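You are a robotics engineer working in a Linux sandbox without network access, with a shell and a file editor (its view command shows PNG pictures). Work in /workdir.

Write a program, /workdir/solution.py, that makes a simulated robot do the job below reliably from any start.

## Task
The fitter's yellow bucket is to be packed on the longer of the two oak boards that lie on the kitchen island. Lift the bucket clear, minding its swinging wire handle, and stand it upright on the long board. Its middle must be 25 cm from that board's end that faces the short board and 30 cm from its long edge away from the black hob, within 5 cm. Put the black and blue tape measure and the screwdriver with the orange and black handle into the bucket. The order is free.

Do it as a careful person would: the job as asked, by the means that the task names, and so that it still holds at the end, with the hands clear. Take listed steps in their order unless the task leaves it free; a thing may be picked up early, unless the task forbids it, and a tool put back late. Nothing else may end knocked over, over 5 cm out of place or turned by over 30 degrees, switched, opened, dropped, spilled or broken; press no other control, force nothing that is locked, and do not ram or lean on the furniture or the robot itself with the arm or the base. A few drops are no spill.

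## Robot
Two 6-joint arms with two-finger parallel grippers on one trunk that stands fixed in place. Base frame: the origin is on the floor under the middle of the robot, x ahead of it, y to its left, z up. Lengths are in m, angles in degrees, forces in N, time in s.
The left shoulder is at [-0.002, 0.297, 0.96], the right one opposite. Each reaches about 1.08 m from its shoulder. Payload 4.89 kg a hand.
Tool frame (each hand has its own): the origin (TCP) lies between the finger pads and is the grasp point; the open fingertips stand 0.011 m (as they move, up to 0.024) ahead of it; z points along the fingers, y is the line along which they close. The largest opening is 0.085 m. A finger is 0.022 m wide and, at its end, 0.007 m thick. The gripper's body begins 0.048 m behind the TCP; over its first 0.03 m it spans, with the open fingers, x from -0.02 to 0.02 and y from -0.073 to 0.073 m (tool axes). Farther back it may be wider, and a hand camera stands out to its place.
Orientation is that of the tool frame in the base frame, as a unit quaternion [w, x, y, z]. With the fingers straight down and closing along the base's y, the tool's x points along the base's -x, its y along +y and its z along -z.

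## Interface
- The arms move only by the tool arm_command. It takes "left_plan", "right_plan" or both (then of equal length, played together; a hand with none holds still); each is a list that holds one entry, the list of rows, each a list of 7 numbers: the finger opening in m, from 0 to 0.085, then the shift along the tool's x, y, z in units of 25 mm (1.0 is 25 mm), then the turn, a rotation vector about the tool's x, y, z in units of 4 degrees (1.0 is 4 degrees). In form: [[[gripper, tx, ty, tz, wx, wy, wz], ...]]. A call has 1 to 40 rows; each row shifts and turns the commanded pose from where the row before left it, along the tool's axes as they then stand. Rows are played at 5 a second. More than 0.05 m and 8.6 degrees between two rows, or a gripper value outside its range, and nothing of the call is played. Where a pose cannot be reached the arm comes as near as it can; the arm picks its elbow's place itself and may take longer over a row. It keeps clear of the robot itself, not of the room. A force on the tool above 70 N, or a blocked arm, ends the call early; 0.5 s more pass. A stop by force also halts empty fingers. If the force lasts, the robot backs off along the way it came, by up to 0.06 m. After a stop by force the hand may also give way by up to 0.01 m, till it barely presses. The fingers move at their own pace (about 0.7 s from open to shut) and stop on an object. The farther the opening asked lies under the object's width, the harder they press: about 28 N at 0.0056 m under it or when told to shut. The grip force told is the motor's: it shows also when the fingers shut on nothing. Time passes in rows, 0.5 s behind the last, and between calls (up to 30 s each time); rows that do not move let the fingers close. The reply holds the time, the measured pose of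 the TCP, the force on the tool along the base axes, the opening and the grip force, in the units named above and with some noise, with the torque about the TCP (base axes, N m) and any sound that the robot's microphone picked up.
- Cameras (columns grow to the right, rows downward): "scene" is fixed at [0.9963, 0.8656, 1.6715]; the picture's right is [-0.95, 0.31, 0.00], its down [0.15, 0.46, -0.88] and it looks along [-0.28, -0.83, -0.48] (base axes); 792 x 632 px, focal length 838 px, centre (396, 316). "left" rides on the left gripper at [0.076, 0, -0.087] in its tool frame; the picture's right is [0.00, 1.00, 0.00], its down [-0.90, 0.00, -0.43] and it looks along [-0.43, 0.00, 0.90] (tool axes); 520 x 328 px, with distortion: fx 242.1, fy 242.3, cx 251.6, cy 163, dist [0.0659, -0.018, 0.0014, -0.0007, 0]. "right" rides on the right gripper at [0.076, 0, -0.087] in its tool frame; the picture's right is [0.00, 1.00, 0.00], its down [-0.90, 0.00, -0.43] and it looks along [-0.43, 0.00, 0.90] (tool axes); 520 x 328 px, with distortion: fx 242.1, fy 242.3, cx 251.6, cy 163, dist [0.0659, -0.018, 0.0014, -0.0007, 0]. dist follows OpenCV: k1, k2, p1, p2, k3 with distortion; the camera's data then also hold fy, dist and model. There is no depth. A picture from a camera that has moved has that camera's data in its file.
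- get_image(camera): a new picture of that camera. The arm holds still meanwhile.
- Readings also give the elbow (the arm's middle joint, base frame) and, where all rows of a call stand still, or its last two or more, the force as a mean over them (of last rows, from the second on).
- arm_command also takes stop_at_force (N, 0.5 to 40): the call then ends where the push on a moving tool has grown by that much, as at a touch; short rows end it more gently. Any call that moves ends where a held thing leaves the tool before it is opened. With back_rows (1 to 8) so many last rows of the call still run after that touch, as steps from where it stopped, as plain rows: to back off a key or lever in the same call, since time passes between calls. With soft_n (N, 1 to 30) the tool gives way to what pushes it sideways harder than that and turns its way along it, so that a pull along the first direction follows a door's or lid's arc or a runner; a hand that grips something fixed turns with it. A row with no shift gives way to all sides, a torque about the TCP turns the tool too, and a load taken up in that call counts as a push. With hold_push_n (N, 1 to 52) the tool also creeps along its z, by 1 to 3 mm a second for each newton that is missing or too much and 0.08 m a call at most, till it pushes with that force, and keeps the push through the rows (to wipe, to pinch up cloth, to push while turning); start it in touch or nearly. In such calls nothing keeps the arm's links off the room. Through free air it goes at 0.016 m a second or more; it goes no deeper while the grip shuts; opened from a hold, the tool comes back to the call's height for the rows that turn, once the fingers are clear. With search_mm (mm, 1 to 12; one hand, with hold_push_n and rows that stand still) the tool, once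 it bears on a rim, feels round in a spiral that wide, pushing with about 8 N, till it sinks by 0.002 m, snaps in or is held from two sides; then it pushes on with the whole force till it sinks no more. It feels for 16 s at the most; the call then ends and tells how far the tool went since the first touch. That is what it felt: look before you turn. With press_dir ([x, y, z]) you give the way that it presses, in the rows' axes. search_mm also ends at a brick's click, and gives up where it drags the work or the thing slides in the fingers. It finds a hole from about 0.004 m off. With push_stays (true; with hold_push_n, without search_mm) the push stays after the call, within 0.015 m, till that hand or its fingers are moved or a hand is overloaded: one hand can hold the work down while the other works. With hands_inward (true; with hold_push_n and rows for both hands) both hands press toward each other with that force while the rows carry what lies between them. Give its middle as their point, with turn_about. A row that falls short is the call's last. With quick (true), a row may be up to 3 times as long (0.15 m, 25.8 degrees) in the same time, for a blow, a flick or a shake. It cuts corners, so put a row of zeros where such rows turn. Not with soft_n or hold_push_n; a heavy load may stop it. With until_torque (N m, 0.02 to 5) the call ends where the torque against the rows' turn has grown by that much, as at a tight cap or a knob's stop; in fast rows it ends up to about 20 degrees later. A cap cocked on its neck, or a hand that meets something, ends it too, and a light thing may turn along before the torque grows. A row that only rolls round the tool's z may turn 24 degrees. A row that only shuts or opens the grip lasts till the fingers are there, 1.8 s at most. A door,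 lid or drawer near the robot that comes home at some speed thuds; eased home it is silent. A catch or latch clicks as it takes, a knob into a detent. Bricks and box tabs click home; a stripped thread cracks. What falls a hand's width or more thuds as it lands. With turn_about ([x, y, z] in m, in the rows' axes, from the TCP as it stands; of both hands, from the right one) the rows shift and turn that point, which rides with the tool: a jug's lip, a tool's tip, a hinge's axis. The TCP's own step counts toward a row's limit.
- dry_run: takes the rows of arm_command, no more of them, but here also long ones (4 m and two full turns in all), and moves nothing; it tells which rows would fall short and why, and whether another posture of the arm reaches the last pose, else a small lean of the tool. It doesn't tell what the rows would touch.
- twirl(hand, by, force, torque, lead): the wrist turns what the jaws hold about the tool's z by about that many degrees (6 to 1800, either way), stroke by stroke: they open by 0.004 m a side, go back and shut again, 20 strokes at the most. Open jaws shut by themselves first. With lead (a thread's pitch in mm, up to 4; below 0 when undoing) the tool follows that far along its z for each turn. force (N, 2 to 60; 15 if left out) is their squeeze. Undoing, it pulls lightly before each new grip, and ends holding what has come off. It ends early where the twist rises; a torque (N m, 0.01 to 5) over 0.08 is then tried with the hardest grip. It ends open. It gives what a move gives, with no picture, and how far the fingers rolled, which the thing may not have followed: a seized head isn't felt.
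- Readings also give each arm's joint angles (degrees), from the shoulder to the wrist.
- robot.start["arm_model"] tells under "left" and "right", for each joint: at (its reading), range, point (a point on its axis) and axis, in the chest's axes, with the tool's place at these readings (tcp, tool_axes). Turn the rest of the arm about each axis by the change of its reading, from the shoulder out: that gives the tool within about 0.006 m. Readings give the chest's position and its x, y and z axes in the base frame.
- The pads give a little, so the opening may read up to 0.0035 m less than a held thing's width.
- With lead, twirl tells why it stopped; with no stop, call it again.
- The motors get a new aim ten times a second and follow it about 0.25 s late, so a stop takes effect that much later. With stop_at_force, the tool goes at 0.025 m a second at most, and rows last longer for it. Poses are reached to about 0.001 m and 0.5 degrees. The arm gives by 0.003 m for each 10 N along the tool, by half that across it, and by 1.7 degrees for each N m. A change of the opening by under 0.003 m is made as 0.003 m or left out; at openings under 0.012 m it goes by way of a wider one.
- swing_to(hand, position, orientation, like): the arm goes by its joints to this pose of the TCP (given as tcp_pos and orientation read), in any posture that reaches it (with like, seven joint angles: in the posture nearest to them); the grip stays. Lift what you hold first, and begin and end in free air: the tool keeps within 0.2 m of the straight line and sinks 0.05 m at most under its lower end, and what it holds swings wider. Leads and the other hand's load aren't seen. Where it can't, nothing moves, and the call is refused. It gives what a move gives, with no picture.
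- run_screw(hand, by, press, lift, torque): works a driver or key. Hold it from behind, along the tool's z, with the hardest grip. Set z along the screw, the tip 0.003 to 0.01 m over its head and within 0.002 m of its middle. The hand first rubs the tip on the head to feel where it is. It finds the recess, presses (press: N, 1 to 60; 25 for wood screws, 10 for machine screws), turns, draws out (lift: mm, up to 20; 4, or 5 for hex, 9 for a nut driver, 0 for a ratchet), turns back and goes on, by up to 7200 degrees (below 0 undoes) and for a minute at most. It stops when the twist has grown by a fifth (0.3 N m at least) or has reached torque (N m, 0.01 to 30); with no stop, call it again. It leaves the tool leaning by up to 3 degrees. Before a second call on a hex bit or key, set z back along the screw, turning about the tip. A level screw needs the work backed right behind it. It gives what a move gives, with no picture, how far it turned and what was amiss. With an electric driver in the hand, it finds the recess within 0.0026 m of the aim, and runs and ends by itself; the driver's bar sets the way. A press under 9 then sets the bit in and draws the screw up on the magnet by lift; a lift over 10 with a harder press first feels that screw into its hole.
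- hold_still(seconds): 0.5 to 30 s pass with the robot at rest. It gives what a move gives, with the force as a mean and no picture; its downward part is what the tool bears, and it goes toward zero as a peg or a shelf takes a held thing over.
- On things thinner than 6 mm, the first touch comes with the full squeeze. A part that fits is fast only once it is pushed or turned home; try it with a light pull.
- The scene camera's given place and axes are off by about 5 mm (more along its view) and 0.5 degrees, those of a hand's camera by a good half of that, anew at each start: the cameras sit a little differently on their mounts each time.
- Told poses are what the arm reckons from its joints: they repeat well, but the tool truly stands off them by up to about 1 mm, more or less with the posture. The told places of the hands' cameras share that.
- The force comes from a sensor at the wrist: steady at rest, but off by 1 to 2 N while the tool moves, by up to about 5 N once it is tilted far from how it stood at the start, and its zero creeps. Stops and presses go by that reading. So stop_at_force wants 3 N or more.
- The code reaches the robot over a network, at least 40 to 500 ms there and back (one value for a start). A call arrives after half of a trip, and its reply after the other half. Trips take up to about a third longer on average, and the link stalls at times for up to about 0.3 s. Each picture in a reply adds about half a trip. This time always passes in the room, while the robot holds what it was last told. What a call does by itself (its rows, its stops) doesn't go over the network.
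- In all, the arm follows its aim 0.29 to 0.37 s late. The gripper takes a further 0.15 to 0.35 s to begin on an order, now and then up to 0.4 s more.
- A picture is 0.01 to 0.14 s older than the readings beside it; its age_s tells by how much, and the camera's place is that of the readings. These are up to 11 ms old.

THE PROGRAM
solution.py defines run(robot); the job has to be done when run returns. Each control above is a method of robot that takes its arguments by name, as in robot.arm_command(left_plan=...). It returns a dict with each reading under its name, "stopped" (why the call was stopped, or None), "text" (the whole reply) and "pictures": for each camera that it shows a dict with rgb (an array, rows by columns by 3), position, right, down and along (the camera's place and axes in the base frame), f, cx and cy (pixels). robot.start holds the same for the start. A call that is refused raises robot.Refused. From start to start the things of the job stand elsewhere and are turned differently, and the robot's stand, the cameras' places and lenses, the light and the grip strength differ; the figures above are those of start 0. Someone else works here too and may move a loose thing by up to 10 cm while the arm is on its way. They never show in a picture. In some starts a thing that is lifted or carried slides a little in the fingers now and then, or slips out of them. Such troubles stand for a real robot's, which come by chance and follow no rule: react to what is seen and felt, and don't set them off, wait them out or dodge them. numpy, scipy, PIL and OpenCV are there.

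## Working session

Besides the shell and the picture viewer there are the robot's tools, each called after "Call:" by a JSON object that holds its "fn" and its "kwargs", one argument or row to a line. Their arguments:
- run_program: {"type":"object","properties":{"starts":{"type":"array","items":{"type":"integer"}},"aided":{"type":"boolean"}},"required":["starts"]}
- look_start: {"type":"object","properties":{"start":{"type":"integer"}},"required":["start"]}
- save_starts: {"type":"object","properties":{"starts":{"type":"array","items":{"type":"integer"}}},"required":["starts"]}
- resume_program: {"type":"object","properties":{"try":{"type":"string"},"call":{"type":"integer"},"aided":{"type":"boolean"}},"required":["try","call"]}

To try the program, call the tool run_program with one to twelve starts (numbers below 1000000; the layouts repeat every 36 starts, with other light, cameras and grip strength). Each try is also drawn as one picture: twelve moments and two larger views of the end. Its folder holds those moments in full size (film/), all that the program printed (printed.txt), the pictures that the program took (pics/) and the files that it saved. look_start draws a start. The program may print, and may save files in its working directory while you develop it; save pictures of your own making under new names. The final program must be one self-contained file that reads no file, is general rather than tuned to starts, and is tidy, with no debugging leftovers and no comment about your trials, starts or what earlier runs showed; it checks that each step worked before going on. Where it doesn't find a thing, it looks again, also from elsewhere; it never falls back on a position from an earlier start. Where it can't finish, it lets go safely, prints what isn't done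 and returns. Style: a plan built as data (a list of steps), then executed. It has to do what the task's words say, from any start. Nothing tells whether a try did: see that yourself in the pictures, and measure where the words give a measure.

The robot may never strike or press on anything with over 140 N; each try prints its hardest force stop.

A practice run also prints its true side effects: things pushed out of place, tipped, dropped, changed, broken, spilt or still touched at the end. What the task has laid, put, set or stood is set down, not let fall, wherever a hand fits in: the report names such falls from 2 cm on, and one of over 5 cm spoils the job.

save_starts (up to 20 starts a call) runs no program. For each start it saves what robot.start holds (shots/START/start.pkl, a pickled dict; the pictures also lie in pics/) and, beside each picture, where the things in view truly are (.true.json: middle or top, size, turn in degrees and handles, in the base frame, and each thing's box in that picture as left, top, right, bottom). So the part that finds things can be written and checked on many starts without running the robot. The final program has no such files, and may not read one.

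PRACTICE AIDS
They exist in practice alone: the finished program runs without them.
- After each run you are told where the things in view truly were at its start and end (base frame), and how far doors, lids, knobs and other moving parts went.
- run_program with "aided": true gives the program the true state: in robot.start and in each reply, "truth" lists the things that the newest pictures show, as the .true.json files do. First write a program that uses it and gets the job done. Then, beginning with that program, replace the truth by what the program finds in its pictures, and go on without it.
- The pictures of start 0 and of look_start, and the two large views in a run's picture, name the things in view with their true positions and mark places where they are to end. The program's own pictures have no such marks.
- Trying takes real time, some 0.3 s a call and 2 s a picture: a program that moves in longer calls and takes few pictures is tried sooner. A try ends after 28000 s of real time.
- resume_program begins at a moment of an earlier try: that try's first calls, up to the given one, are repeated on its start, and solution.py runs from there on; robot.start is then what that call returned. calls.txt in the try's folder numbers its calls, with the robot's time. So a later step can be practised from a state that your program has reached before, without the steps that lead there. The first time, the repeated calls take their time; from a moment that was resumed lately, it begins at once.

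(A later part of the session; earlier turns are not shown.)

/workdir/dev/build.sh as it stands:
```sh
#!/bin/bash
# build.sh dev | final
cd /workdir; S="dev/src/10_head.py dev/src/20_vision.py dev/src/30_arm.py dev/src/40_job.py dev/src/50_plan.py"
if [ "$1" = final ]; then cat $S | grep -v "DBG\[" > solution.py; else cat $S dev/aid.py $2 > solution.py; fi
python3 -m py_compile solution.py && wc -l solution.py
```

```bash
cd /workdir && sed -n 1,330p dev/src/40_job.py
```

```text
# ---------------------------------------------------------------- what is known of the worktop

def bucket_gap(bucket, centres, radii):
    """How far balls are from the bucket's wall and from its handle."""
    r, z = flat_distance(centres, bucket.p) - FOOT_RADIUS, centres[..., 2] - bucket.p[2]
    run = np.array([WALL_RADIUS - FOOT_RADIUS, BUCKET_HEIGHT - 0.005])
    t = np.clip((r * run[0] + z * run[1]) / (run @ run), 0, 1)
    wall = np.hypot(r - t * run[0], z - t * run[1]) - 0.005
    wire = np.hypot(r + FOOT_RADIUS - WIRE_RADIUS, z - WIRE_HEIGHT + 0.003) - 0.011
    return np.minimum(wall, wire) - radii


def balls_gap(balls, centres, radii):
    return (np.linalg.norm(centres[..., None, :] - balls[:, :3], axis=-1) - balls[:, 3]).min(-1) - radii


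class Job:
    """The two arms, and where the things were last seen."""

    def __init__(self, robot):
        link = Link(robot)
        self.left, self.right = Arm(link, "left"), Arm(link, "right")
        self.board = None
        self.overviews = []
        self.board_felt = False
        self.bucket = None
        self.handle_side = None   # 1 if the wire rests on the spout's side, -1 if opposite it
        self.tools = {}           # the poses of the tools outside the bucket
        self.packed = {}          # the poses of those inside it, in the bucket's frame

    @property
    def floor(self):
        return self.board.corner[2]

    def other(self, arm):
        return self.right if arm is self.left else self.left

    def nearer_arm(self, point):
        return self.left if point[1] > 0.08 else self.right

    def clearance(self, arm, q, opening, ignore=None, load=None):
        """For each set of joint angles, how near the arm and a load come to the bucket and the tools."""
        centres, radii = arm.model.balls(q, opening, load)
        gaps = [np.ones(centres.shape[:2])]
        if self.bucket:
            gaps.append(bucket_gap(self.bucket, centres, radii))
        for name, pose in self.tools.items():
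            if name not in (ignore, arm.holding):
                gaps.append(balls_gap(placed_balls(name, pose), centres, radii))
        return np.min(gaps, axis=(0, 2))

    def headroom(self, arm, q, opening, load=None):
        """For each set of joint angles, how high the arm and a load stay above the boards."""
        centres, radii = arm.model.balls(q, opening, load)
        return (centres[..., 2] - radii).min(1) - (self.floor if self.board else 0.0)

    def free_route(self, arm, goal, stride=0.04):
        """The simplest way to the goal that keeps clear of everything, or None."""
        here = arm.pose
        options = [[goal]]
        for rise in (0.0, 0.025, 0.06, 0.12, 0.2, 0.27):
            top = max(here.p[2], goal.p[2]) + rise
            ends = [arm.within_reach(end.raised(top - end.p[2])) for end in (here, goal) if top > end.p[2]]
            options.append(ends + [goal])
        for radius, height in ((0.68, 1.24), (0.6, 1.27), (0.45, 1.32)):
            high = [Pose(np.r_[arm.model.points[0][:2], height] + radius * heading(arm.bearing_to(end.p)), end.R)
                    for end in (here, goal)]
            options += [[high[0], goal], [high[1], goal], high + [goal], [here.raised(0.1)] + high + [goal]]
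        for stops in options:
            route = arm.route(stops, stride)
            if route:
                gaps = np.minimum(self.clearance(arm, route[1], arm.opening, load=arm.load),
                                  self.headroom(arm, route[1], arm.opening, arm.load))
                if gaps.min() > min(0.025, gaps[0] - 0.002, gaps[-1] - 0.002):
                    return route[0]
        return None

    def travel(self, arm, goal, stride=0.04):
        poses = self.free_route(arm, goal, stride)
        if poses is None:
            raise Setback(f"the {arm.side} hand has no free way")
        if not arm.follow(poses):
            check_hold(arm)
            raise Setback(f"the {arm.side} hand was halted on its way")

    def view(self, arm, target, distance, slant, swing=0.0):
        """A picture of the target from that far, the line of sight slanted away from the arm; or None."""
        self.park(self.other(arm))
        yaw = arm.bearing_to(target) + swing
        poses = []
        for extra, farther in product(range(0, 40, 5), (0.0, 0.06)):
            R = hand_axes(yaw, slant + extra - 16.0)
            sight = turn(yaw, 90.0 - slant - extra)[:, 0]
            poses.append(Pose(target - (distance + farther) * sight - R @ CAMERA_PLACE, R))
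        q, reached = arm.model.solve(poses)
        usable = reached & (self.clearance(arm, q, OPEN) > 0.03)
        for pose in [pose for pose, ok in zip(poses, usable) if ok][:4]:
            if self.free_route(arm, pose):
                self.travel(arm, pose)
                if not arm.holding:
                    arm.set_grip(OPEN)
                return arm.picture()
        return None

    def park(self, arm):
        outward = 10.0 if arm is self.left else -25.0
        place = np.r_[arm.model.points[0][:2], 1.35] + 0.38 * heading(outward)
        if np.linalg.norm(arm.pose.p - place) > 0.02:
            self.travel(arm, Pose(place, hand_axes(outward)))

    def loading_place(self):
        """The spot on the long board, well in the right hand's reach, that the left hand still gets to."""
        feet = [self.board.at(*place) for place in LOADING_PLACES]
        pinches = [pinch_pose(foot, self.left.bearing_to(foot) + 210.0).raised(0.07) for foot in feet]
        return next((foot for foot, ok in zip(feet, self.left.reaches(pinches)) if ok), feet[-1])


def check_hold(arm):
    if arm.holding and not arm.still_holds:
        raise Setback(f"the {arm.holding} has slipped out of the {arm.side} hand")


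# ---------------------------------------------------------------- looking and feeling

def locate_board(job):
    """Find the long board in pairs of pictures from the right hand."""
    job.park(job.left)
    pictures = []
    for point in SURVEY_POINTS:
        job.travel(job.right, Pose(np.array(point), hand_axes(0.0)))
        job.right.set_grip(OPEN)
        pictures = pictures[-1:] + [job.right.picture()]
        height = worktop_height(*pictures) if len(pictures) == 2 else None
        job.board = find_board(pictures, height) if height else None
        if job.board:
            job.overviews = pictures
            return
    raise Setback("the boards are not to be seen")


def feel_board(job):
    """Touch the long board lightly at a bare spot to learn its exact height."""
    arm, seen = job.right, job.board
    for spot in barest_first(seen, job.overviews, TOUCH_PLACES)[:3]:
        pose = Pose(spot + fingertip(OPEN) * UP, hand_axes(arm.bearing_to(spot)))
        if not (arm.reaches([pose])[0] and job.free_route(arm, pose.raised(HOVER))):
            continue
        job.travel(arm, pose.raised(HOVER))
        touched = not (arm.move(pose.raised(0.02), stride=0.008, touch=4)
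                       and arm.move(pose.raised(-0.03), stride=0.003, touch=4))
        rise = arm.pose.p[2] - pose.p[2]
        arm.draw_back(HOVER)
        felt = find_board(job.overviews, job.floor + rise) if touched and abs(rise) < 0.028 else None
        if felt:
            job.board, job.board_felt = felt, True
            return
    raise Setback("the board is not at the height at which it was seen")


def spot_bucket(job, picture):
    """Update the bucket's pose from a picture that shows its mouth; False if it shows none."""
    axes = job.bucket.R if job.bucket else np.eye(3)
    fit = fit_bucket(picture, job.bucket) if job.bucket else Fit(None, 0.0, 0.0)
    if fit.support < 0.72 or fit.seen < 0.12:
        fit = fit_bucket(picture, Pose(search_bucket(picture, job.floor), axes))
        if fit.support < 0.72 or fit.seen < 0.3:
            return False
    yaw = spout_yaw(picture, fit.pose.p)
    if yaw is not None:
        fit = fit_bucket(picture, Pose(fit.pose.p, turn(yaw)))
        wire = {side: wire_shows(picture, fit.pose, side) for side in (-1, 1)}
        if abs(wire[1] - wire[-1]) > 0.12:
            job.handle_side = max(wire, key=wire.get)
    job.bucket = fit.pose
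    return True


def locate_bucket(job, arm=None):
    """Look for the bucket where it was, then along the boards, till its place and its handle's side are known."""
    for place in ([None] if job.bucket else []) + LOOKING_PLACES[BUCKET]:
        target = job.bucket.p if place is None else job.board.at(*place)
        for swing in (0.0, -30.0, 30.0):
            picture = job.view(arm or job.nearer_arm(target), target + 0.2 * UP, 0.42, 35.0, swing)
            if picture and spot_bucket(job, picture):
                target = job.bucket.p
                if job.handle_side:
                    return
    raise Setback("no upright bucket with its handle is to be seen")


def spot_tool(job, name, picture):
    """Update a tool's pose from a picture that shows it on the boards; False if it does not."""
    def on_boards(point):
        return -0.04 < job.board.measure(point)[0] < BOARD_DEPTH and flat_distance(point, job.bucket.p) > FOOT_RADIUS

    pose = find_tool(picture, name, job.floor, on_boards, job.tools.get(name))
    if pose:
        job.tools[name] = pose
        job.packed.pop(name, None)
    return pose is not None


def look_into_bucket(job, names):
    """Look for these tools on the bucket's floor; returns those that are seen there."""
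    seen = []
    for swing in (0.0, -35.0, 35.0):
        picture = job.view(job.nearer_arm(job.bucket.p), job.bucket.p, 0.43, 9.0, swing)
        if not picture or not spot_bucket(job, picture):
            locate_bucket(job)
            continue
        picture.free &= picture.within(picture.project(job.bucket.place(ring(WALL_RADIUS - 0.004, BUCKET_HEIGHT))))
        for name in set(names) - set(seen):
            room = 0.045 if name == DRIVER else FOOT_RADIUS
            guess = job.bucket.then(job.packed[name]) if name in job.packed else None
            pose = find_tool(picture, name, job.floor + 0.008, lambda p: flat_distance(p, job.bucket.p) < room, guess)
            if pose:
                job.packed[name] = job.bucket.inverse().then(pose)
                job.tools.pop(name, None)
                seen.append(name)
        if len(seen) == len(names):
            break
    return seen


def locate_tool(job, name):
    """Look for a tool where it was, in the bucket and along the boards; forget its place if it is nowhere."""
    def looks(targets, swings):
        return any(picture and spot_tool(job, name, picture) for picture in (
            job.view(job.nearer_arm(target), target, 0.42, 15.0, swing) for swing, target in product(swings, targets)))

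    last = [job.tools[name].p] if name in job.tools else []
    places = [job.board.at(*place) for place in LOOKING_PLACES[name]]
    if not (looks(last, (0.0,)) or looks(places[:1], (0.0,)) or look_into_bucket(job, [name])
            or looks(last, (-45.0, 45.0)) or looks(places[1:], (0.0,)) or looks(places, (-45.0,))):
        job.tools.pop(name, None)


def locate_tools(job):
    """Find both tools, from the first pictures if they show them."""
    overviews, job.overviews = job.overviews, []
    for name in (TAPE, DRIVER):
        if not (name in job.packed and look_into_bucket(job, [name])
                or any(spot_tool(job, name, picture) for picture in overviews)):
            locate_tool(job, name)


# ---------------------------------------------------------------- handling the tools

def grasp_poses(name, tool, board_height):
    """Ways to take a tool, each with how ill it suits, and the tool's width between the fingers.

    The hold that reaches deepest into the bucket has the fingers leaning a little towards the camera and,
    for the screwdriver, the camera over the shaft.  A toppled tape measure is taken with the fingers slanted
    towards its base, so that a quarter turn stands it up.
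    """
    if name == DRIVER:
        width, spot, tip_height, lean, roll_cost = 0.031, tool.place([DRIVER_GRIP, 0, 0]), 0.004, -10, 0.6
        yaws = {tool.yaw + 180: 0, tool.yaw: 12}
    elif toppled(tool):
        width, spot, tip_height, lean, roll_cost = TAPE_SIZE[0], tool.p, 0.004, 35, 3.0
        yaws = {bearing(-tool.R[:, 2]) + quarters * 90: 15 * abs(quarters) for quarters in (-1, 0, 1, 2)}
    else:
        width, spot, tip_height, lean, roll_cost = TAPE_SIZE[1], tool.p, 0.035, -15, 3.0
        yaws = {tool.yaw: 0, tool.yaw + 180: 0}
    found = []
    for yaw, pitch, roll in product(yaws, range(-30, 46, 5), range(-30, 31, 5)):
        R = turn(yaw, 0, roll) @ hand_axes(0.0, pitch)
        corner = 0.011 * abs(R[2, 0]) + (width / 2 + 0.007) * abs(R[2, 1])
        depth = (spot[2] - board_height - tip_height - corner) / -R[2, 2]
        if depth > (0.003 if tip_height < 0.01 else -0.012):
            pose = Pose(spot + (depth - fingertip(width)) * R[:, 2], R)
            found.append((abs(pitch - lean) + roll_cost * abs(roll) + yaws[yaw], pose))
    return found, width


def choose_grasp(job, name):
    """The best grasp that the right hand reaches without touching anything else, and the tool's width in it."""
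    arm = job.right
    found, width = grasp_poses(name, job.tools[name], job.floor)
    now = arm.pose.R
    poses = [pose for _, pose in sorted(found, key=lambda item: item[0] + angle_between(now, item[1].R) / 20)]
    usable = np.ones(len(poses), bool)
    for stage in ([pose.raised(0.06) for pose in poses], [pose.backed(HOVER) for pose in poses], poses):
        q, reached = arm.model.solve(stage)
        usable &= reached & (np.abs(q[:, 5]) < np.radians(158)) & (job.headroom(arm, q, OPEN) > -0.002)
        usable &= job.clearance(arm, q, OPEN, ignore=name) > 0.006
    return poses[int(np.argmax(usable))] if usable.any() else None, width


def same_place(name, before, after):
    period = 360.0 if name == DRIVER else 180.0
    turned = abs((after.yaw - before.yaw + period / 2) % period - period / 2)
    return flat_distance(before.p, after.p) < 0.012 and (turned < 10 or toppled(before) and toppled(after))


def squared(name, in_hand):
    """A tool's pose in the hand once the fingers have lined it up between them."""
    across = in_hand.R[1]
    across = across * ([0, 1, 1] if name == DRIVER else np.abs(across) == np.abs(across).max())
    axis = np.cross(in_hand.R @ across / np.linalg.norm(across), [0, 1, 0])
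    return Pose(in_hand.p * [1, 0, 1], Rotation.from_rotvec(axis).as_matrix() @ in_hand.R)


def pick_up(job, name):
    """Take a tool with the right hand and lift it a little, looking at each stage whether it has been moved."""
    arm = job.right
    for _ in range(7):
        if name not in job.tools:
            raise Setback(f"the {name} no longer lies on the boards")
        grasp, width = choose_grasp(job, name)
        if grasp is None:
            raise Setback(f"the {name} lies where the hand cannot take it")
        job.park(job.left)
        job.travel(arm, grasp.backed(HOVER))
        arm.set_grip(OPEN)
        if not spot_tool(job, name, arm.picture()):
            locate_tool(job, name)
            continue
        grasp, width = choose_grasp(job, name)
        if (grasp is None or np.linalg.norm(grasp.backed(HOVER).p - arm.pose.p) > 0.025
                or angle_between(grasp.R, arm.pose.R) > 15):
            continue
        aimed = job.tools[name]
        arrived = arm.move(grasp.backed(0.07), grasp, stride=0.01, touch=5)
        if arrived and spot_tool(job, name, arm.picture()) and same_place(name, aimed, job.tools[name]):
            arm.set_grip(0.0)
            if abs(arm.opening - width) < 0.3 * width:
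                arm.holding, arm.held_width = name, arm.opening
                arm.in_hand = squared(name, arm.pose.inverse().then(job.tools[name]))
```

```bash
cd /workdir && sed -n 331,570p dev/src/40_job.py; cat dev/src/50_plan.py; cat dev/aid.py; cat dev/show.py
```

```text
                lifted = arm.move(arm.pose.raised(0.05), stride=0.015)
                check_hold(arm)
                if not lifted:
                    raise Setback(f"the {name} did not come up with the hand")
                return
            arm.set_grip(OPEN)
        arm.draw_back(np.linalg.norm(grasp.backed(HOVER).p - arm.pose.p))
    raise Setback(f"the {name} could not be taken")


def place_aside(job, name):
    """Where to lay the held tool: out of the bucket's way and ready for packing, or else back where it lay."""
    arm = job.right
    best_yaw = 55.0 if name == DRIVER else 0.0
    for (height, roll), place, off in product(LIES[name], ASIDE[name], sorted(range(-160, 181, 20), key=abs)):
        spot = job.board.at(*place)
        laid = Pose(spot + height * UP, turn(arm.bearing_to(spot) + best_yaw + off, 0.0, roll))
        down = laid.then(arm.in_hand.inverse())
        q, reached = arm.model.solve([down, down.backed(0.07)])
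        if (reached.all() and job.headroom(arm, q, OPEN).min() > -0.002 and job.clearance(arm, q, OPEN).min() > 0.05
                and job.free_route(arm, down.raised(0.05), 0.03)):
            return laid
    return job.tools[name]


def lay_down(job, name):
    """Lower the held tool until it touches the board, and open the hand."""
    arm, laid = job.right, place_aside(job, name)
    down = laid.then(arm.in_hand.inverse())
    job.travel(arm, down.raised(0.05), 0.03)
    check_hold(arm)
    arm.lower(down.raised(-0.003))
    check_hold(arm)
    job.tools[name] = laid
    arm.let_go(OPEN)
    arm.draw_back(HOVER)


def lay_aside(job, name):
    pick_up(job, name)
    lay_down(job, name)
    if not spot_tool(job, name, job.right.picture()):
        locate_tool(job, name)


def resting_poses(job, name, held):
    """Poses in which the held tool touches the bucket's floor, each with how far its middle would still sink."""
    if name == DRIVER:
        roll = np.degrees(np.arctan2(held.R[2, 1], held.R[2, 2]))
        choices = product([0], [0], range(0, 360, 10), (9, 12, 15, 18), roll + np.arange(-24, 25, 6))
    else:
        choices = product(range(0, 360, 15), (0.04, 0.052), range(0, 360, 15), (-7, 0, 7), [0])
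    choices, balls = np.array(list(choices), float), BALLS[name]
    axes, radii = Rotation.from_euler("ZYX", choices[:, 2:], degrees=True).as_matrix(), balls[:, 3]
    offsets = np.einsum("nij,bj->nbi", axes, balls[:, :3])
    heights = (radii - offsets[..., 2]).max(1)
    middles = job.bucket.p + choices[:, 1:2] * heading(choices[:, 0]) + (BUCKET_FLOOR + heights[:, None]) * UP
    centres = middles[:, None] + offsets
    usable = (bucket_gap(job.bucket, centres, radii).min(1) > 0.007) | (name == DRIVER)
    for other, there in job.packed.items():
        usable &= balls_gap(placed_balls(other, job.bucket.then(there)), centres, radii).min(1) > 0.007
    rest = 0.02 if name == DRIVER else heights.min()
    return [(Pose(middles[i], axes[i]), heights[i] - rest) for i in np.flatnonzero(usable)]


def releases(job, arm, name):
    """Poses of the hand for letting go in the bucket, the best first.

    The wrist comes down nearly to the rim, so room for the arm is weighed against how far the tool has to sink.
    """
    resting = resting_poses(job, name, arm.pose.then(arm.in_hand))
    options = [(pose.then(arm.in_hand.inverse()), sink) for pose, sink in resting]
    options = list(compress(options, arm.reaches([hand for hand, _ in options]))) if options else []
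    if not options:
        return []
    hands, sink, short = zip(*[(hand.raised(short), sink + short, short)
                               for (hand, sink), short in product(options, np.arange(0.0, 0.022, 0.003))])
    q, reached = arm.model.solve(hands)
    gaps, sink = job.clearance(arm, q, arm.opening + RELEASE), np.array(sink)
    costs = short + 0.5 * sink + 3 * np.maximum(0.0, sink - 0.016) - 3 * np.minimum(gaps, 0.017)
    DBG['r']=[(costs[i],gaps[i],sink[i],short[i]) for i in np.argsort(costs) if reached[i] and gaps[i] > 0.009 and sink[i] < 0.025]
    return [hands[i] for i in np.argsort(costs) if reached[i] and gaps[i] > 0.009 and sink[i] < 0.025]


def way_into_bucket(job, arm, name):
    """Three poses that take the held tool from above the rim to the bucket's floor."""
    rim = job.bucket.p[2] + BUCKET_HEIGHT
    for bottom in releases(job, arm, name)[:25]:
        inside = bottom.raised(rim - 0.06 - bottom.p[2])
        lean = Rotation.from_rotvec(np.cross(bottom.R[:, 2], -UP))
        for upright in (0.4, 0.8, 1.2, 1.6):
            above = Pose(bottom.p, (lean ** upright).as_matrix() @ bottom.R)
            above = above.raised(rim + RIM_ROOM[name] - underside(name, above.then(arm.in_hand)))
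            route = arm.route([inside, bottom], 0.02, start=above) if arm.reaches([above.raised(0.02)])[0] else None
            if route and job.clearance(arm, route[1], arm.opening + RELEASE).min() > 0.007:
                DBG['w']=upright
                return above, inside, bottom
    raise Setback(f"the hand finds no way into the bucket with the {name}")


def lower_into_bucket(job, name):
    """One try at setting the held tool on the bucket's floor; the hand ends above the rim."""
    arm, aimed = job.right, job.bucket
    way = way_into_bucket(job, arm, name)
    job.travel(arm, way[0], 0.03)
    check_hold(arm)
    if not spot_bucket(job, arm.picture()):
        locate_bucket(job, arm)
    if flat_distance(job.bucket.p, aimed.p) > 0.012 or np.linalg.norm(arm.pose.p - way[0].p) > 0.01:
        return
    above, (inside, bottom) = arm.pose, (Pose(pose.p + job.bucket.p - aimed.p, pose.R) for pose in way[1:])
    if arm.move(inside, stride=0.008, touch=5):
        arm.lower(bottom)
    tool = arm.pose.then(arm.in_hand)
    if arm.still_holds and underside(name, tool) < job.floor + BUCKET_FLOOR + 0.026:
        job.packed[name] = job.bucket.inverse().then(tool)
        del job.tools[name]
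        arm.let_go(arm.opening + RELEASE)
    arm.move(*([inside] if arm.pose.p[2] < inside.p[2] else []), above, stride=0.02)
    check_hold(arm)


def pack(job, name):
    """Take a tool, set it down on the bucket's floor and see that it lies there."""
    pick_up(job, name)
    if toppled(job.tools[name]):
        raise Setback(f"the {name} has to be stood up first")
    for _ in range(4):
        lower_into_bucket(job, name)
        if not job.right.holding:
            break
    else:
        raise Setback(f"the {name} did not get down into the bucket")
    if not look_into_bucket(job, [name]):
        raise Setback(f"the {name} is not to be seen in the bucket")


# ---------------------------------------------------------------- handling the bucket

def pinch_pose(foot, direction):
    """The hand astride the bucket's wall, on the side of it that faces `direction`."""
    tcp = foot + PINCH_RADIUS * heading(direction) + (BUCKET_HEIGHT - PINCH_DEPTH) * UP
    return Pose(tcp, turn(direction, PINCH_LEAN) @ hand_axes(-90.0))


def choose_carry(job, place):
    """Pinches at the bucket and at the place, and the arm for them; they keep off the handle, ears and spout."""
    best = None
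    for arm in (job.left, job.right):
        facing = [arm.bearing_to(foot) + 180.0 for foot in (job.bucket.p, place)]
        options = []
        for sector, swing in product((140, 150, 130, 120, 160, 40, 30, 50, 60, 20), range(-60, 61, 10)):
            start = job.bucket.yaw - job.handle_side * sector
            cost = abs(wrap(start - facing[0])) / 3 + min(abs(sector - 140), abs(sector - 40))
            if arm is job.left:
                cost += abs(wrap(start + swing - facing[1] - 30.0))
            else:
                cost += abs(wrap(start + swing - facing[1])) / 3 + abs(swing) / 2
            options.append((cost, pinch_pose(job.bucket.p, start), pinch_pose(place, start + swing)))
        usable = np.all([arm.reaches([option[end].raised(LIFT_HEIGHT) for option in options]) for end in (1, 2)], 0)
        for option, ok in zip(options, usable):
            if ok and (best is None or option[0] < best[0]):
                best = (*option, arm)
    if best is None:
        raise Setback("neither hand reaches both the bucket and its place")
    return best[1:]


def over_pinch(arm, pinch):
    """The pose from which the fingers go down astride the wall, leaning more where the reach asks it."""
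    poses = [Pose(pinch.backed(PINCH_HOVER).p, pinch.R @ turn(0, 0, lean)) for lean in (0, 6, 12, 18)]
    return poses[int(np.argmax(arm.reaches(poses)))]


def take_bucket(job, place):
    """Pinch the bucket's wall, deep enough that it hangs level; returns the arm and its poses here and there."""
    for _ in range(5):
        pinch, end, arm = choose_carry(job, place)
        job.park(job.other(arm))
        job.travel(arm, over_pinch(arm, pinch))
        arm.set_grip(OPEN)
        aimed = job.bucket
        if spot_bucket(job, arm.picture()) and flat_distance(aimed.p, job.bucket.p) < 0.018:
            job.bucket = Pose((aimed.p + job.bucket.p) / 2, aimed.R)
            pinch = Pose(pinch.p + job.bucket.p - aimed.p, pinch.R)
            arm.set_grip(PINCH_OPENING)
            if (arm.move(pinch.backed(0.04), pinch, stride=0.008, touch=6)
                    and mean_of_seen(mouth_contrast(arm.picture(), job.bucket.p, 180)) > 0.055):
                arm.set_grip(0.0)
                if 0.004 < arm.opening < 0.021:
                    arm.holding = BUCKET
                    return arm, pinch, end
                arm.set_grip(PINCH_OPENING)
            arm.move(over_pinch(arm, pinch), stride=0.015)
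        locate_bucket(job, arm)
    raise Setback("the bucket could not be taken")


def set_bucket_down(job, arm):
    """Lower the bucket where it hangs until it stands flat, and draw the fingers off it."""
    direction = bearing(arm.pose.R[:, 1] * np.sign(arm.pose.R[:, 1] @ (arm.pose.p - job.bucket.p)))
    job.bucket = Pose(np.r_[arm.pose.p[:2], job.floor] - PINCH_RADIUS * heading(direction), job.bucket.R)
    pinch = pinch_pose(job.bucket.p, direction)
    height = np.inf
    while arm.still_holds and pinch.p[2] + 0.004 < arm.pose.p[2] < height - 0.002:
        height = arm.pose.p[2]
        arm.move(pinch.raised(-0.002), stride=0.004, touch=10)
    arm.let_go(PINCH_OPENING)
    arm.move(over_pinch(arm, pinch), stride=0.015)


def carry_bucket(job, place):
    """Lift the bucket clear, carry it low over the boards and stand it at the place."""
    if tools_in_the_way(job, place):
        raise Setback("a tool lies in the bucket's way")
    arm, pinch, end = take_bucket(job, place)
    hanging = pinch.inverse().then(job.bucket)
    lifted = arm.move(pinch.raised(LIFT_HEIGHT), stride=0.01)
    check_hold(arm)
    if not lifted or arm.force()[2] > -2.0:
        raise Setback("the bucket did not come up with the hand")
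    carried = arm.move(end.raised(CARRY_HEIGHT), stride=0.022)
    hung = arm.pose.then(hanging)
    job.bucket = Pose(np.r_[hung.p[:2], job.floor], turn(hung.yaw))
    check_hold(arm)
    if not carried:
        raise Setback("the bucket was halted on its way")
    set_bucket_down(job, arm)
    locate_bucket(job)
    if flat_distance(job.bucket.p, place) > GOAL_SLACK:
        raise Setback("the bucket does not stand where it was to")


def tools_in_the_way(job, place):
    """Whether a tool lies on or by the bucket's way to the place."""
    ahead = job.bucket.p + 0.04 * heading(bearing(place - job.bucket.p))
    return any(distance_to_way(ball[:3], ahead, place) - ball[3] < FOOT_RADIUS + 0.015
               for name, pose in job.tools.items() for ball in placed_balls(name, pose))


# ---------------------------------------------------------------- the plan

Step = namedtuple("Step", "words action arguments")


def free_hands(job):
    """Set down whatever a hand still holds, and note where a thing that slipped must have fallen."""
    for arm in (job.left, job.right):
        name = arm.holding
        if name == BUCKET:
            set_bucket_down(job, arm)
        elif name and arm.still_holds:
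            lay_down(job, name)
        elif name:
            lying = job.tools[name]
            job.tools[name] = Pose(np.r_[arm.pose.then(arm.in_hand).p[:2], lying.p[2]], lying.R)
            arm.let_go(arm.grip)


def inspect(job):
    """See the tools in the bucket and the bucket at its place."""
    for name in set(job.packed) - set(look_into_bucket(job, list(job.packed))):
        locate_tool(job, name)
    if shortcomings(job):
        raise Setback("the job is not yet as asked")


def park_hands(job):
    for arm in sorted((job.left, job.right), key=lambda arm: -arm.pose.p[0]):
        job.park(arm)


def shortcomings(job):
    faults = [f"the {name} is not in the bucket" for name in (TAPE, DRIVER) if name not in job.packed]
    if not (job.board and job.bucket and flat_distance(job.bucket.p, job.board.at(*GOAL)) <= GOAL_SLACK + 0.01):
        faults.append("the bucket does not stand at its place on the long board")
    return faults


def survey_plan(job):
    """The steps that find out how things stand."""
    plan = [Step("free the hands", free_hands, ())]
    if not job.board_felt:
        plan += [Step("find the boards", locate_board, ()), Step("feel the board's height", feel_board, ())]
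    return plan + [Step("find the bucket", locate_bucket, ()), Step("find the tools", locate_tools, ())]


def work_plan(job):
    """The steps that are left to do, as things stand."""
    plan, stand = [], job.bucket.p
    loading, goal = job.loading_place(), job.board.at(*GOAL)
    if any(choose_grasp(job, name)[0] is None and flat_distance(pose.p, stand) < 0.3 for name, pose in job.tools.items()):
        free = [place for place in (job.board.at(*place) for place in WAITING_PLACES) if not tools_in_the_way(job, place)]
        if free:
            stand = max(free, key=lambda place: min(flat_distance(pose.p, place) for pose in job.tools.values()))
            plan.append(Step("lift the bucket away from the tools", carry_bucket, (stand,)))
    to_move = job.tools and flat_distance(stand, loading) > 0.035
    for name, pose in job.tools.items():
        if toppled(pose) or to_move and distance_to_way(pose.p, stand, loading) < 0.27:
            plan.append(Step(f"set the {name} aside", lay_aside, (name,)))
    if to_move:
        stand = loading
        plan.append(Step("lift the bucket to the long board's near corner", carry_bucket, (loading,)))
    plan += [Step(f"put the {name} into the bucket", pack, (name,)) for name in (DRIVER, TAPE) if name in job.tools]
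    if flat_distance(stand, goal) > GOAL_SLACK:
        plan.append(Step("lift the bucket to its place", carry_bucket, (goal,)))
    return plan + [Step("look the job over", inspect, ())]


def execute(job, plan):
    """Do the steps in their order; False as soon as one does not work out."""
    for step in plan:
        try:
            step.action(job, *step.arguments)
        except (Setback, job.right.link.robot.Refused) as trouble:
            print(f"Could not {step.words}: {trouble}.")
            return False
    return True


def run(robot):
    job = Job(robot)
    for _ in range(ROUNDS):
        if execute(job, survey_plan(job)) and execute(job, work_plan(job)):
            break
    for step in (Step("free the hands", free_hands, ()), Step("draw the hands back", park_hands, ())):
        execute(job, [step])
    faults = shortcomings(job)
    print("Not done: " + "; ".join(faults) + "." if faults else "The packed bucket stands at its place.")

# ---- development only: a log of calls, pictures and the finders' errors
import pickle,builtins,sys
DBG={}; LOG=[]; TR={}
def log(*a):
    with open('log.txt','a') as f: builtins.print(*a,file=f)
def print(*a): builtins.print(*a); log('!!',*a)
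_picture=Arm.picture
def picture(self):
    rb=self.link.robot; got={}
    class Spy:
        def get_image(s,camera): got.update(rb.get_image(camera=camera)); return got
    self.link.robot=Spy()
    try: p=_picture(self)
    finally: self.link.robot=rb
    p.truth={t['name']:t for t in got.get('truth',[])}; TR.update(p.truth)
    f=sys._getframe(); names=[]
    while f and len(names)<8: names.append(f.f_code.co_name); f=f.f_back
    n=len(LOG); LOG.append(n); p.n=n
    pickle.dump(dict(pic=got['pictures'][self.side],cam=self.side,opening=self.opening,truth=p.truth,who=names,state={k:v for k,v in self.link.state.items() if k.startswith(self.side)}),open(f'v{n:03d}.pkl','wb'))
    log('  pic',n,self.side,[x for x in names[1:] if x not in('picture','run','execute','<genexpr>')][:3],{k[:6]:(t['centre'],t['yaw'],t.get('tilt'),t.get('foot_top_z')) for k,t in p.truth.items() if k in('bucket','tape measure','cross screwdriver')})
    t=p.truth.get({TAPE:'tape measure',DRIVER:'cross screwdriver'}.get(self.holding))
    if t:
        h=self.pose.then(self.in_hand); log('   HELD',self.holding,((np.array(t['centre'])-h.p)*1e3).round(),'tilt',t['tilt'],round(np.degrees(np.arccos(h.R[2,2]))))
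    return p
Arm.picture=picture
_play=Link.play
def _p(self,side,rows,**o):
    r=_play(self,side,rows,**o); s=self.state
    if r or o or len(rows)==2 and not any(rows[0][1:]): log('  t',s['t'],side,s[side+'_tcp_pos'],'F',s[side+'_contact_force'],'w',s[side+'_opening'],o,(r or '')[:110])
    for k in s:
        if 'leant' in k: log('  LEANT',s['t'],k)
    if 'out of reach' in s['text']: log('  REACH',[l for l in s['text'].split('\n') if 'reach' in l])
    return r
Link.play=_p
_ft=find_tool
def find_tool(picture,name,*a):
    r=_ft(picture,name,*a); t=picture.truth.get({TAPE:'tape measure',DRIVER:'cross screwdriver'}[name]); e=''
    if r and t:
        c=np.array(t['centre']); y=t['yaw'] if name==TAPE else bearing(c-t['handles'][0]); per=180 if name==TAPE else 360
        e=f'err {flat_distance(r.p,c)*1e3:.0f}mm {abs((r.yaw-y+per/2)%per-per/2):.0f}deg'
    log('   see',picture.n,name,r and r.p.round(3),r and round(r.yaw),'lying' if r and name==TAPE and toppled(r) else '',e,DBG['f'] and np.round(DBG['f'],2)); return r
_sb=spot_bucket
def spot_bucket(job,picture):
    r=_sb(job,picture); t=picture.truth.get('bucket')
    log('   see',picture.n,'bucket',r and job.bucket.p.round(3),r and round(job.bucket.yaw),job.handle_side,r and t and f"err {flat_distance(job.bucket.p,t['centre'])*1e3:.0f}mm {abs(wrap(job.bucket.yaw-t['yaw'])):.0f}deg"); return r
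_fb=find_board
def find_board(p,h):
    b=_fb(p,h); t=TR.get('long oak board')
    log('   see board',b and b.corner.round(4),b and round(bearing(b.across),1),DBG.get('h'),DBG.get('e'),b and t and ((b.corner-t['top']-[-0.335,0.531,0])*1e3).round(1)); return b
_ex=execute
def execute(job,plan):
    def logged(s): return Step(s.words,lambda j,*a:(log('==',s.words,j.right.link.state['t']),s.action(j,*a)),s.arguments)
    return _ex(job,[logged(s) for s in plan])

_w=way_into_bucket
def way_into_bucket(job,arm,name):
    w=_w(job,arm,name); q,_=arm.model.solve([w[2]])
    log('   WAY',name,'z',w[2].p[2].round(3),'at',round(bearing(w[2].p-job.bucket.p)%360),'gap',job.clearance(arm,q,arm.opening+RELEASE).round(3),'under',round(underside(name,w[2].then(arm.in_hand))-job.floor-BUCKET_FLOOR,3),'up',DBG['w']); return w
_fo=Arm.follow
def _f(self,poses,touch=None):
    if self.holding in BALLS and touch is None:
        u=min(p.p[0] for p in poses)-TR['long oak board']['top'][0]+0.335 if 'long oak board' in TR else 1
        if u<0.09: log('   NEAR EDGE',round(u,3),len(poses))
    return _fo(self,poses,touch)
Arm.follow=_f
import sys,re
# compact view of a run's log: only the things that changed;  -q hides the uneventful lines
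last={}; q='-q' in sys.argv
for l in open(sys.argv[1]+'/log.txt'):
    l=l.rstrip()
    m=re.match(r"\s+pic (\d+) (\w+) (\[.*?\]) (\{.*\})",l)
    if m:
        T=eval(m[4]); ch={k:v for k,v in T.items() if last.get(k)!=v}; last.update(T)
        if ch: print(' pic',m[1],m[3].split("'")[1],*[f'{k}{v[0]} {v[1]} t{v[2]}' for k,v in ch.items()])
    elif q and l.startswith('  t') and 'stopped' not in l: continue
    elif q and l.startswith('   see') and not re.search(r'None|False|err (\d\d+mm|\d+mm \d\d+deg)|lying|board',l): continue
    else: print(re.sub(r' +',' ',l.replace("'stop_at_force': ",''))[:170])
```

```bash
cd /workdir && dev/build.sh dev && cp -r dev/src dev/src_v3
```

```text
1451 solution.py
```

Call:
{"fn": "run_program", "kwargs": {
  "starts": [6,11,1,7,8,9],
  "aided": true
}}

```text
start 6: the program ran to its end; ended at 446 s after 143 calls; force stops 0; side effects: none; picture: runs/019_start6/film.png
truly, at the start (base frame, m): bucket middle [0.8, 0.24, 1.036], turned 0.0 degrees; long oak board top [0.85, -0.566, 0.904], turned -90.0 degrees; tape measure middle [0.786, -0.189, 0.937], turned -17.0 degrees; cross screwdriver middle [0.752, -0.446, 0.919], turned -13.0 degrees
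truly, at the end (base frame, m): bucket middle [0.813, -0.277, 1.036], turned 22.0 degrees; long oak board top [0.85, -0.566, 0.904], turned -90.0 degrees
truly, parts that move: right island door turns from 0 (shut) to 100 (open) degrees: 0 at the start, 0 to 0 on the way, 0 at the end; bucket handle turns from 93 (shut) to -93 (open) degrees: 93 at the start, 93 to 93 on the way, 93 at the end
Could not set the screwdriver aside: the screwdriver has slipped out of the right hand.
Could not put the screwdriver into the bucket: the screwdriver has slipped out of the right hand.
Could not put the tape measure into the bucket: the tape measure has slipped out of the right hand.
The packed bucket stands at its place.

start 11: the program ran to its end; ended at 1151 s after 394 calls; force stops 0; side effects: none; picture: runs/019_start11/film.png
truly, at the start (base frame, m): bucket middle [0.8, 0.34, 1.036], turned 0.0 degrees; long oak board top [0.85, -0.466, 0.904], turned -90.0 degrees; tape measure middle [0.801, -0.034, 0.937], turned -69.0 degrees; cross screwdriver middle [0.611, -0.006, 0.919], turned -75.0 degrees
truly, at the end (base frame, m): bucket middle [0.809, -0.189, 1.036], turned 10.0 degrees; long oak board top [0.85, -0.466, 0.904], turned -90.0 degrees
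truly, parts that move: bucket handle turns from 93 (shut) to -93 (open) degrees: 93 at the start, 93 to 93 on the way, 93 at the end; middle island door turns from 0 (shut) to 100 (open) degrees: 0 at the start, 0 to 0 on the way, 0 at the end
Could not set the screwdriver aside: the screwdriver has slipped out of the right hand.
Could not put the tape measure into the bucket: the tape measure has slipped out of the right hand.
Could not put the tape measure into the bucket: the tape measure has slipped out of the right hand.
Could not put the tape measure into the bucket: the tape measure did not get down into the bucket.
Could not put the tape measure into the bucket: the tape measure did not get down into the bucket.
Could not free the hands: the tape measure has slipped out of the right hand.
Could not put the tape measure into the bucket: the tape measure did not get down into the bucket.
Could not free the hands: the tape measure has slipped out of the right hand.
Could not put the tape measure into the bucket: the tape measure has to be stood up first.
Could not put the tape measure into the bucket: the tape measure has slipped out of the right hand.
Could not put the tape measure into the bucket: the tape measure did not get down into the bucket.
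Could not put the tape measure into the bucket: the tape measure has slipped out of the right hand.
The packed bucket stands at its place.

start 1: the program ran to its end; ended at 297 s after 107 calls; force stops 0; side effects: none; picture: runs/019_start1/film.png
truly, at the start (base frame, m): bucket middle [0.85, 0.34, 1.036], turned 0.0 degrees; long oak board top [0.9, -0.466, 0.904], turned -90.0 degrees; tape measure middle [0.7, -0.12, 0.937], turned 161.0 degrees; cross screwdriver middle [0.716, -0.236, 0.919], turned -147.0 degrees
truly, at the end (base frame, m): bucket middle [0.861, -0.191, 1.036], turned 31.0 degrees; long oak board top [0.9, -0.466, 0.904], turned -90.0 degrees
truly, parts that move: bucket handle turns from 93 (shut) to -93 (open) degrees: 93 at the start, 93 to 93 on the way, 93 at the end
The packed bucket stands at its place.

start 7: the program ran to its end; ended at 922 s after 341 calls; force stops 0; side effects: none; picture: runs/019_start7/film.png
truly, at the start (base frame, m): bucket middle [0.85, 0.29, 1.036], turned 0.0 degrees; long oak board top [0.9, -0.516, 0.904], turned -90.0 degrees; tape measure middle [0.803, -0.168, 0.937], turned 66.0 degrees; cross screwdriver middle [0.664, -0.249, 0.919], turned 114.0 degrees
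truly, at the end (base frame, m): bucket middle [0.866, -0.249, 1.036], turned 21.0 degrees
truly, parts that move: bucket handle turns from 93 (shut) to -93 (open) degrees: 93 at the start, 93 to 93 on the way, 93 at the end
Could not lift the bucket to the long board's near corner: the bucket was halted on its way.
Could not put the screwdriver into the bucket: the screwdriver has slipped out of the right hand.
Could not put the screwdriver into the bucket: the screwdriver has slipped out of the right hand.
Could not put the screwdriver into the bucket: the screwdriver has slipped out of the right hand.
Could not put the screwdriver into the bucket: the screwdriver has slipped out of the right hand.
Could not put the tape measure into the bucket: the tape measure has slipped out of the right hand.
Could not put the tape measure into the bucket: the tape measure has slipped out of the right hand.
Could not set the tape measure aside: the tape measure has slipped out of the right hand.
Could not put the tape measure into the bucket: the tape measure has to be stood up first.
Could not free the hands: the tape measure has slipped out of the right hand.
Could not set the tape measure aside: the tape measure has slipped out of the right hand.
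Could not set the tape measure aside: the tape measure has slipped out of the right hand.
Could not put the tape measure into the bucket: the tape measure has slipped out of the right hand.
Could not put the tape measure into the bucket: the tape measure has slipped out of the right hand.
The packed bucket stands at its place.

start 8: the program ran to its end; ended at 314 s after 107 calls; force stops 0; side effects: none; picture: runs/019_start8/film.png
truly, at the start (base frame, m): bucket middle [0.8, 0.24, 1.036], turned 0.0 degrees; long oak board top [0.85, -0.566, 0.904], turned -90.0 degrees; tape measure middle [0.705, -0.146, 0.937], turned 52.0 degrees; cross screwdriver middle [0.655, -0.363, 0.919], turned -57.0 degrees
truly, at the end (base frame, m): bucket middle [0.815, -0.291, 1.036], turned 18.0 degrees; long oak board top [0.85, -0.566, 0.904], turned -90.0 degrees
truly, parts that move: right island door turns from 0 (shut) to 100 (open) degrees: 0 at the start, 0 to 0 on the way, 0 at the end; bucket handle turns from 93 (shut) to -93 (open) degrees: 93 at the start, 93 to 93 on the way, 93 at the end
The packed bucket stands at its place.

start 9: the program ran to its end; ended at 333 s after 113 calls; force stops 0; side effects: none; picture: runs/019_start9/film.png
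truly, at the start (base frame, m): bucket middle [0.8, 0.29, 1.036], turned 0.0 degrees; long oak board top [0.85, -0.516, 0.904], turned -90.0 degrees; tape measure middle [0.695, -0.278, 0.937], turned 108.0 degrees; cross screwdriver middle [0.577, -0.22, 0.919], turned -109.0 degrees
truly, at the end (base frame, m): bucket middle [0.813, -0.239, 1.036], turned 13.0 degrees; long oak board top [0.85, -0.516, 0.904], turned -90.0 degrees
truly, parts that move: right island door turns from 0 (shut) to 100 (open) degrees: 0 at the start, 0 to 0 on the way, 0 at the end; bucket handle turns from 93 (shut) to -93 (open) degrees: 93 at the start, 93 to 93 on the way, 93 at the end; middle island door turns from 0 (shut) to 100 (open) degrees: 0 at the start, 0 to 0 on the way, 0 at the end
The packed bucket stands at its place.
```

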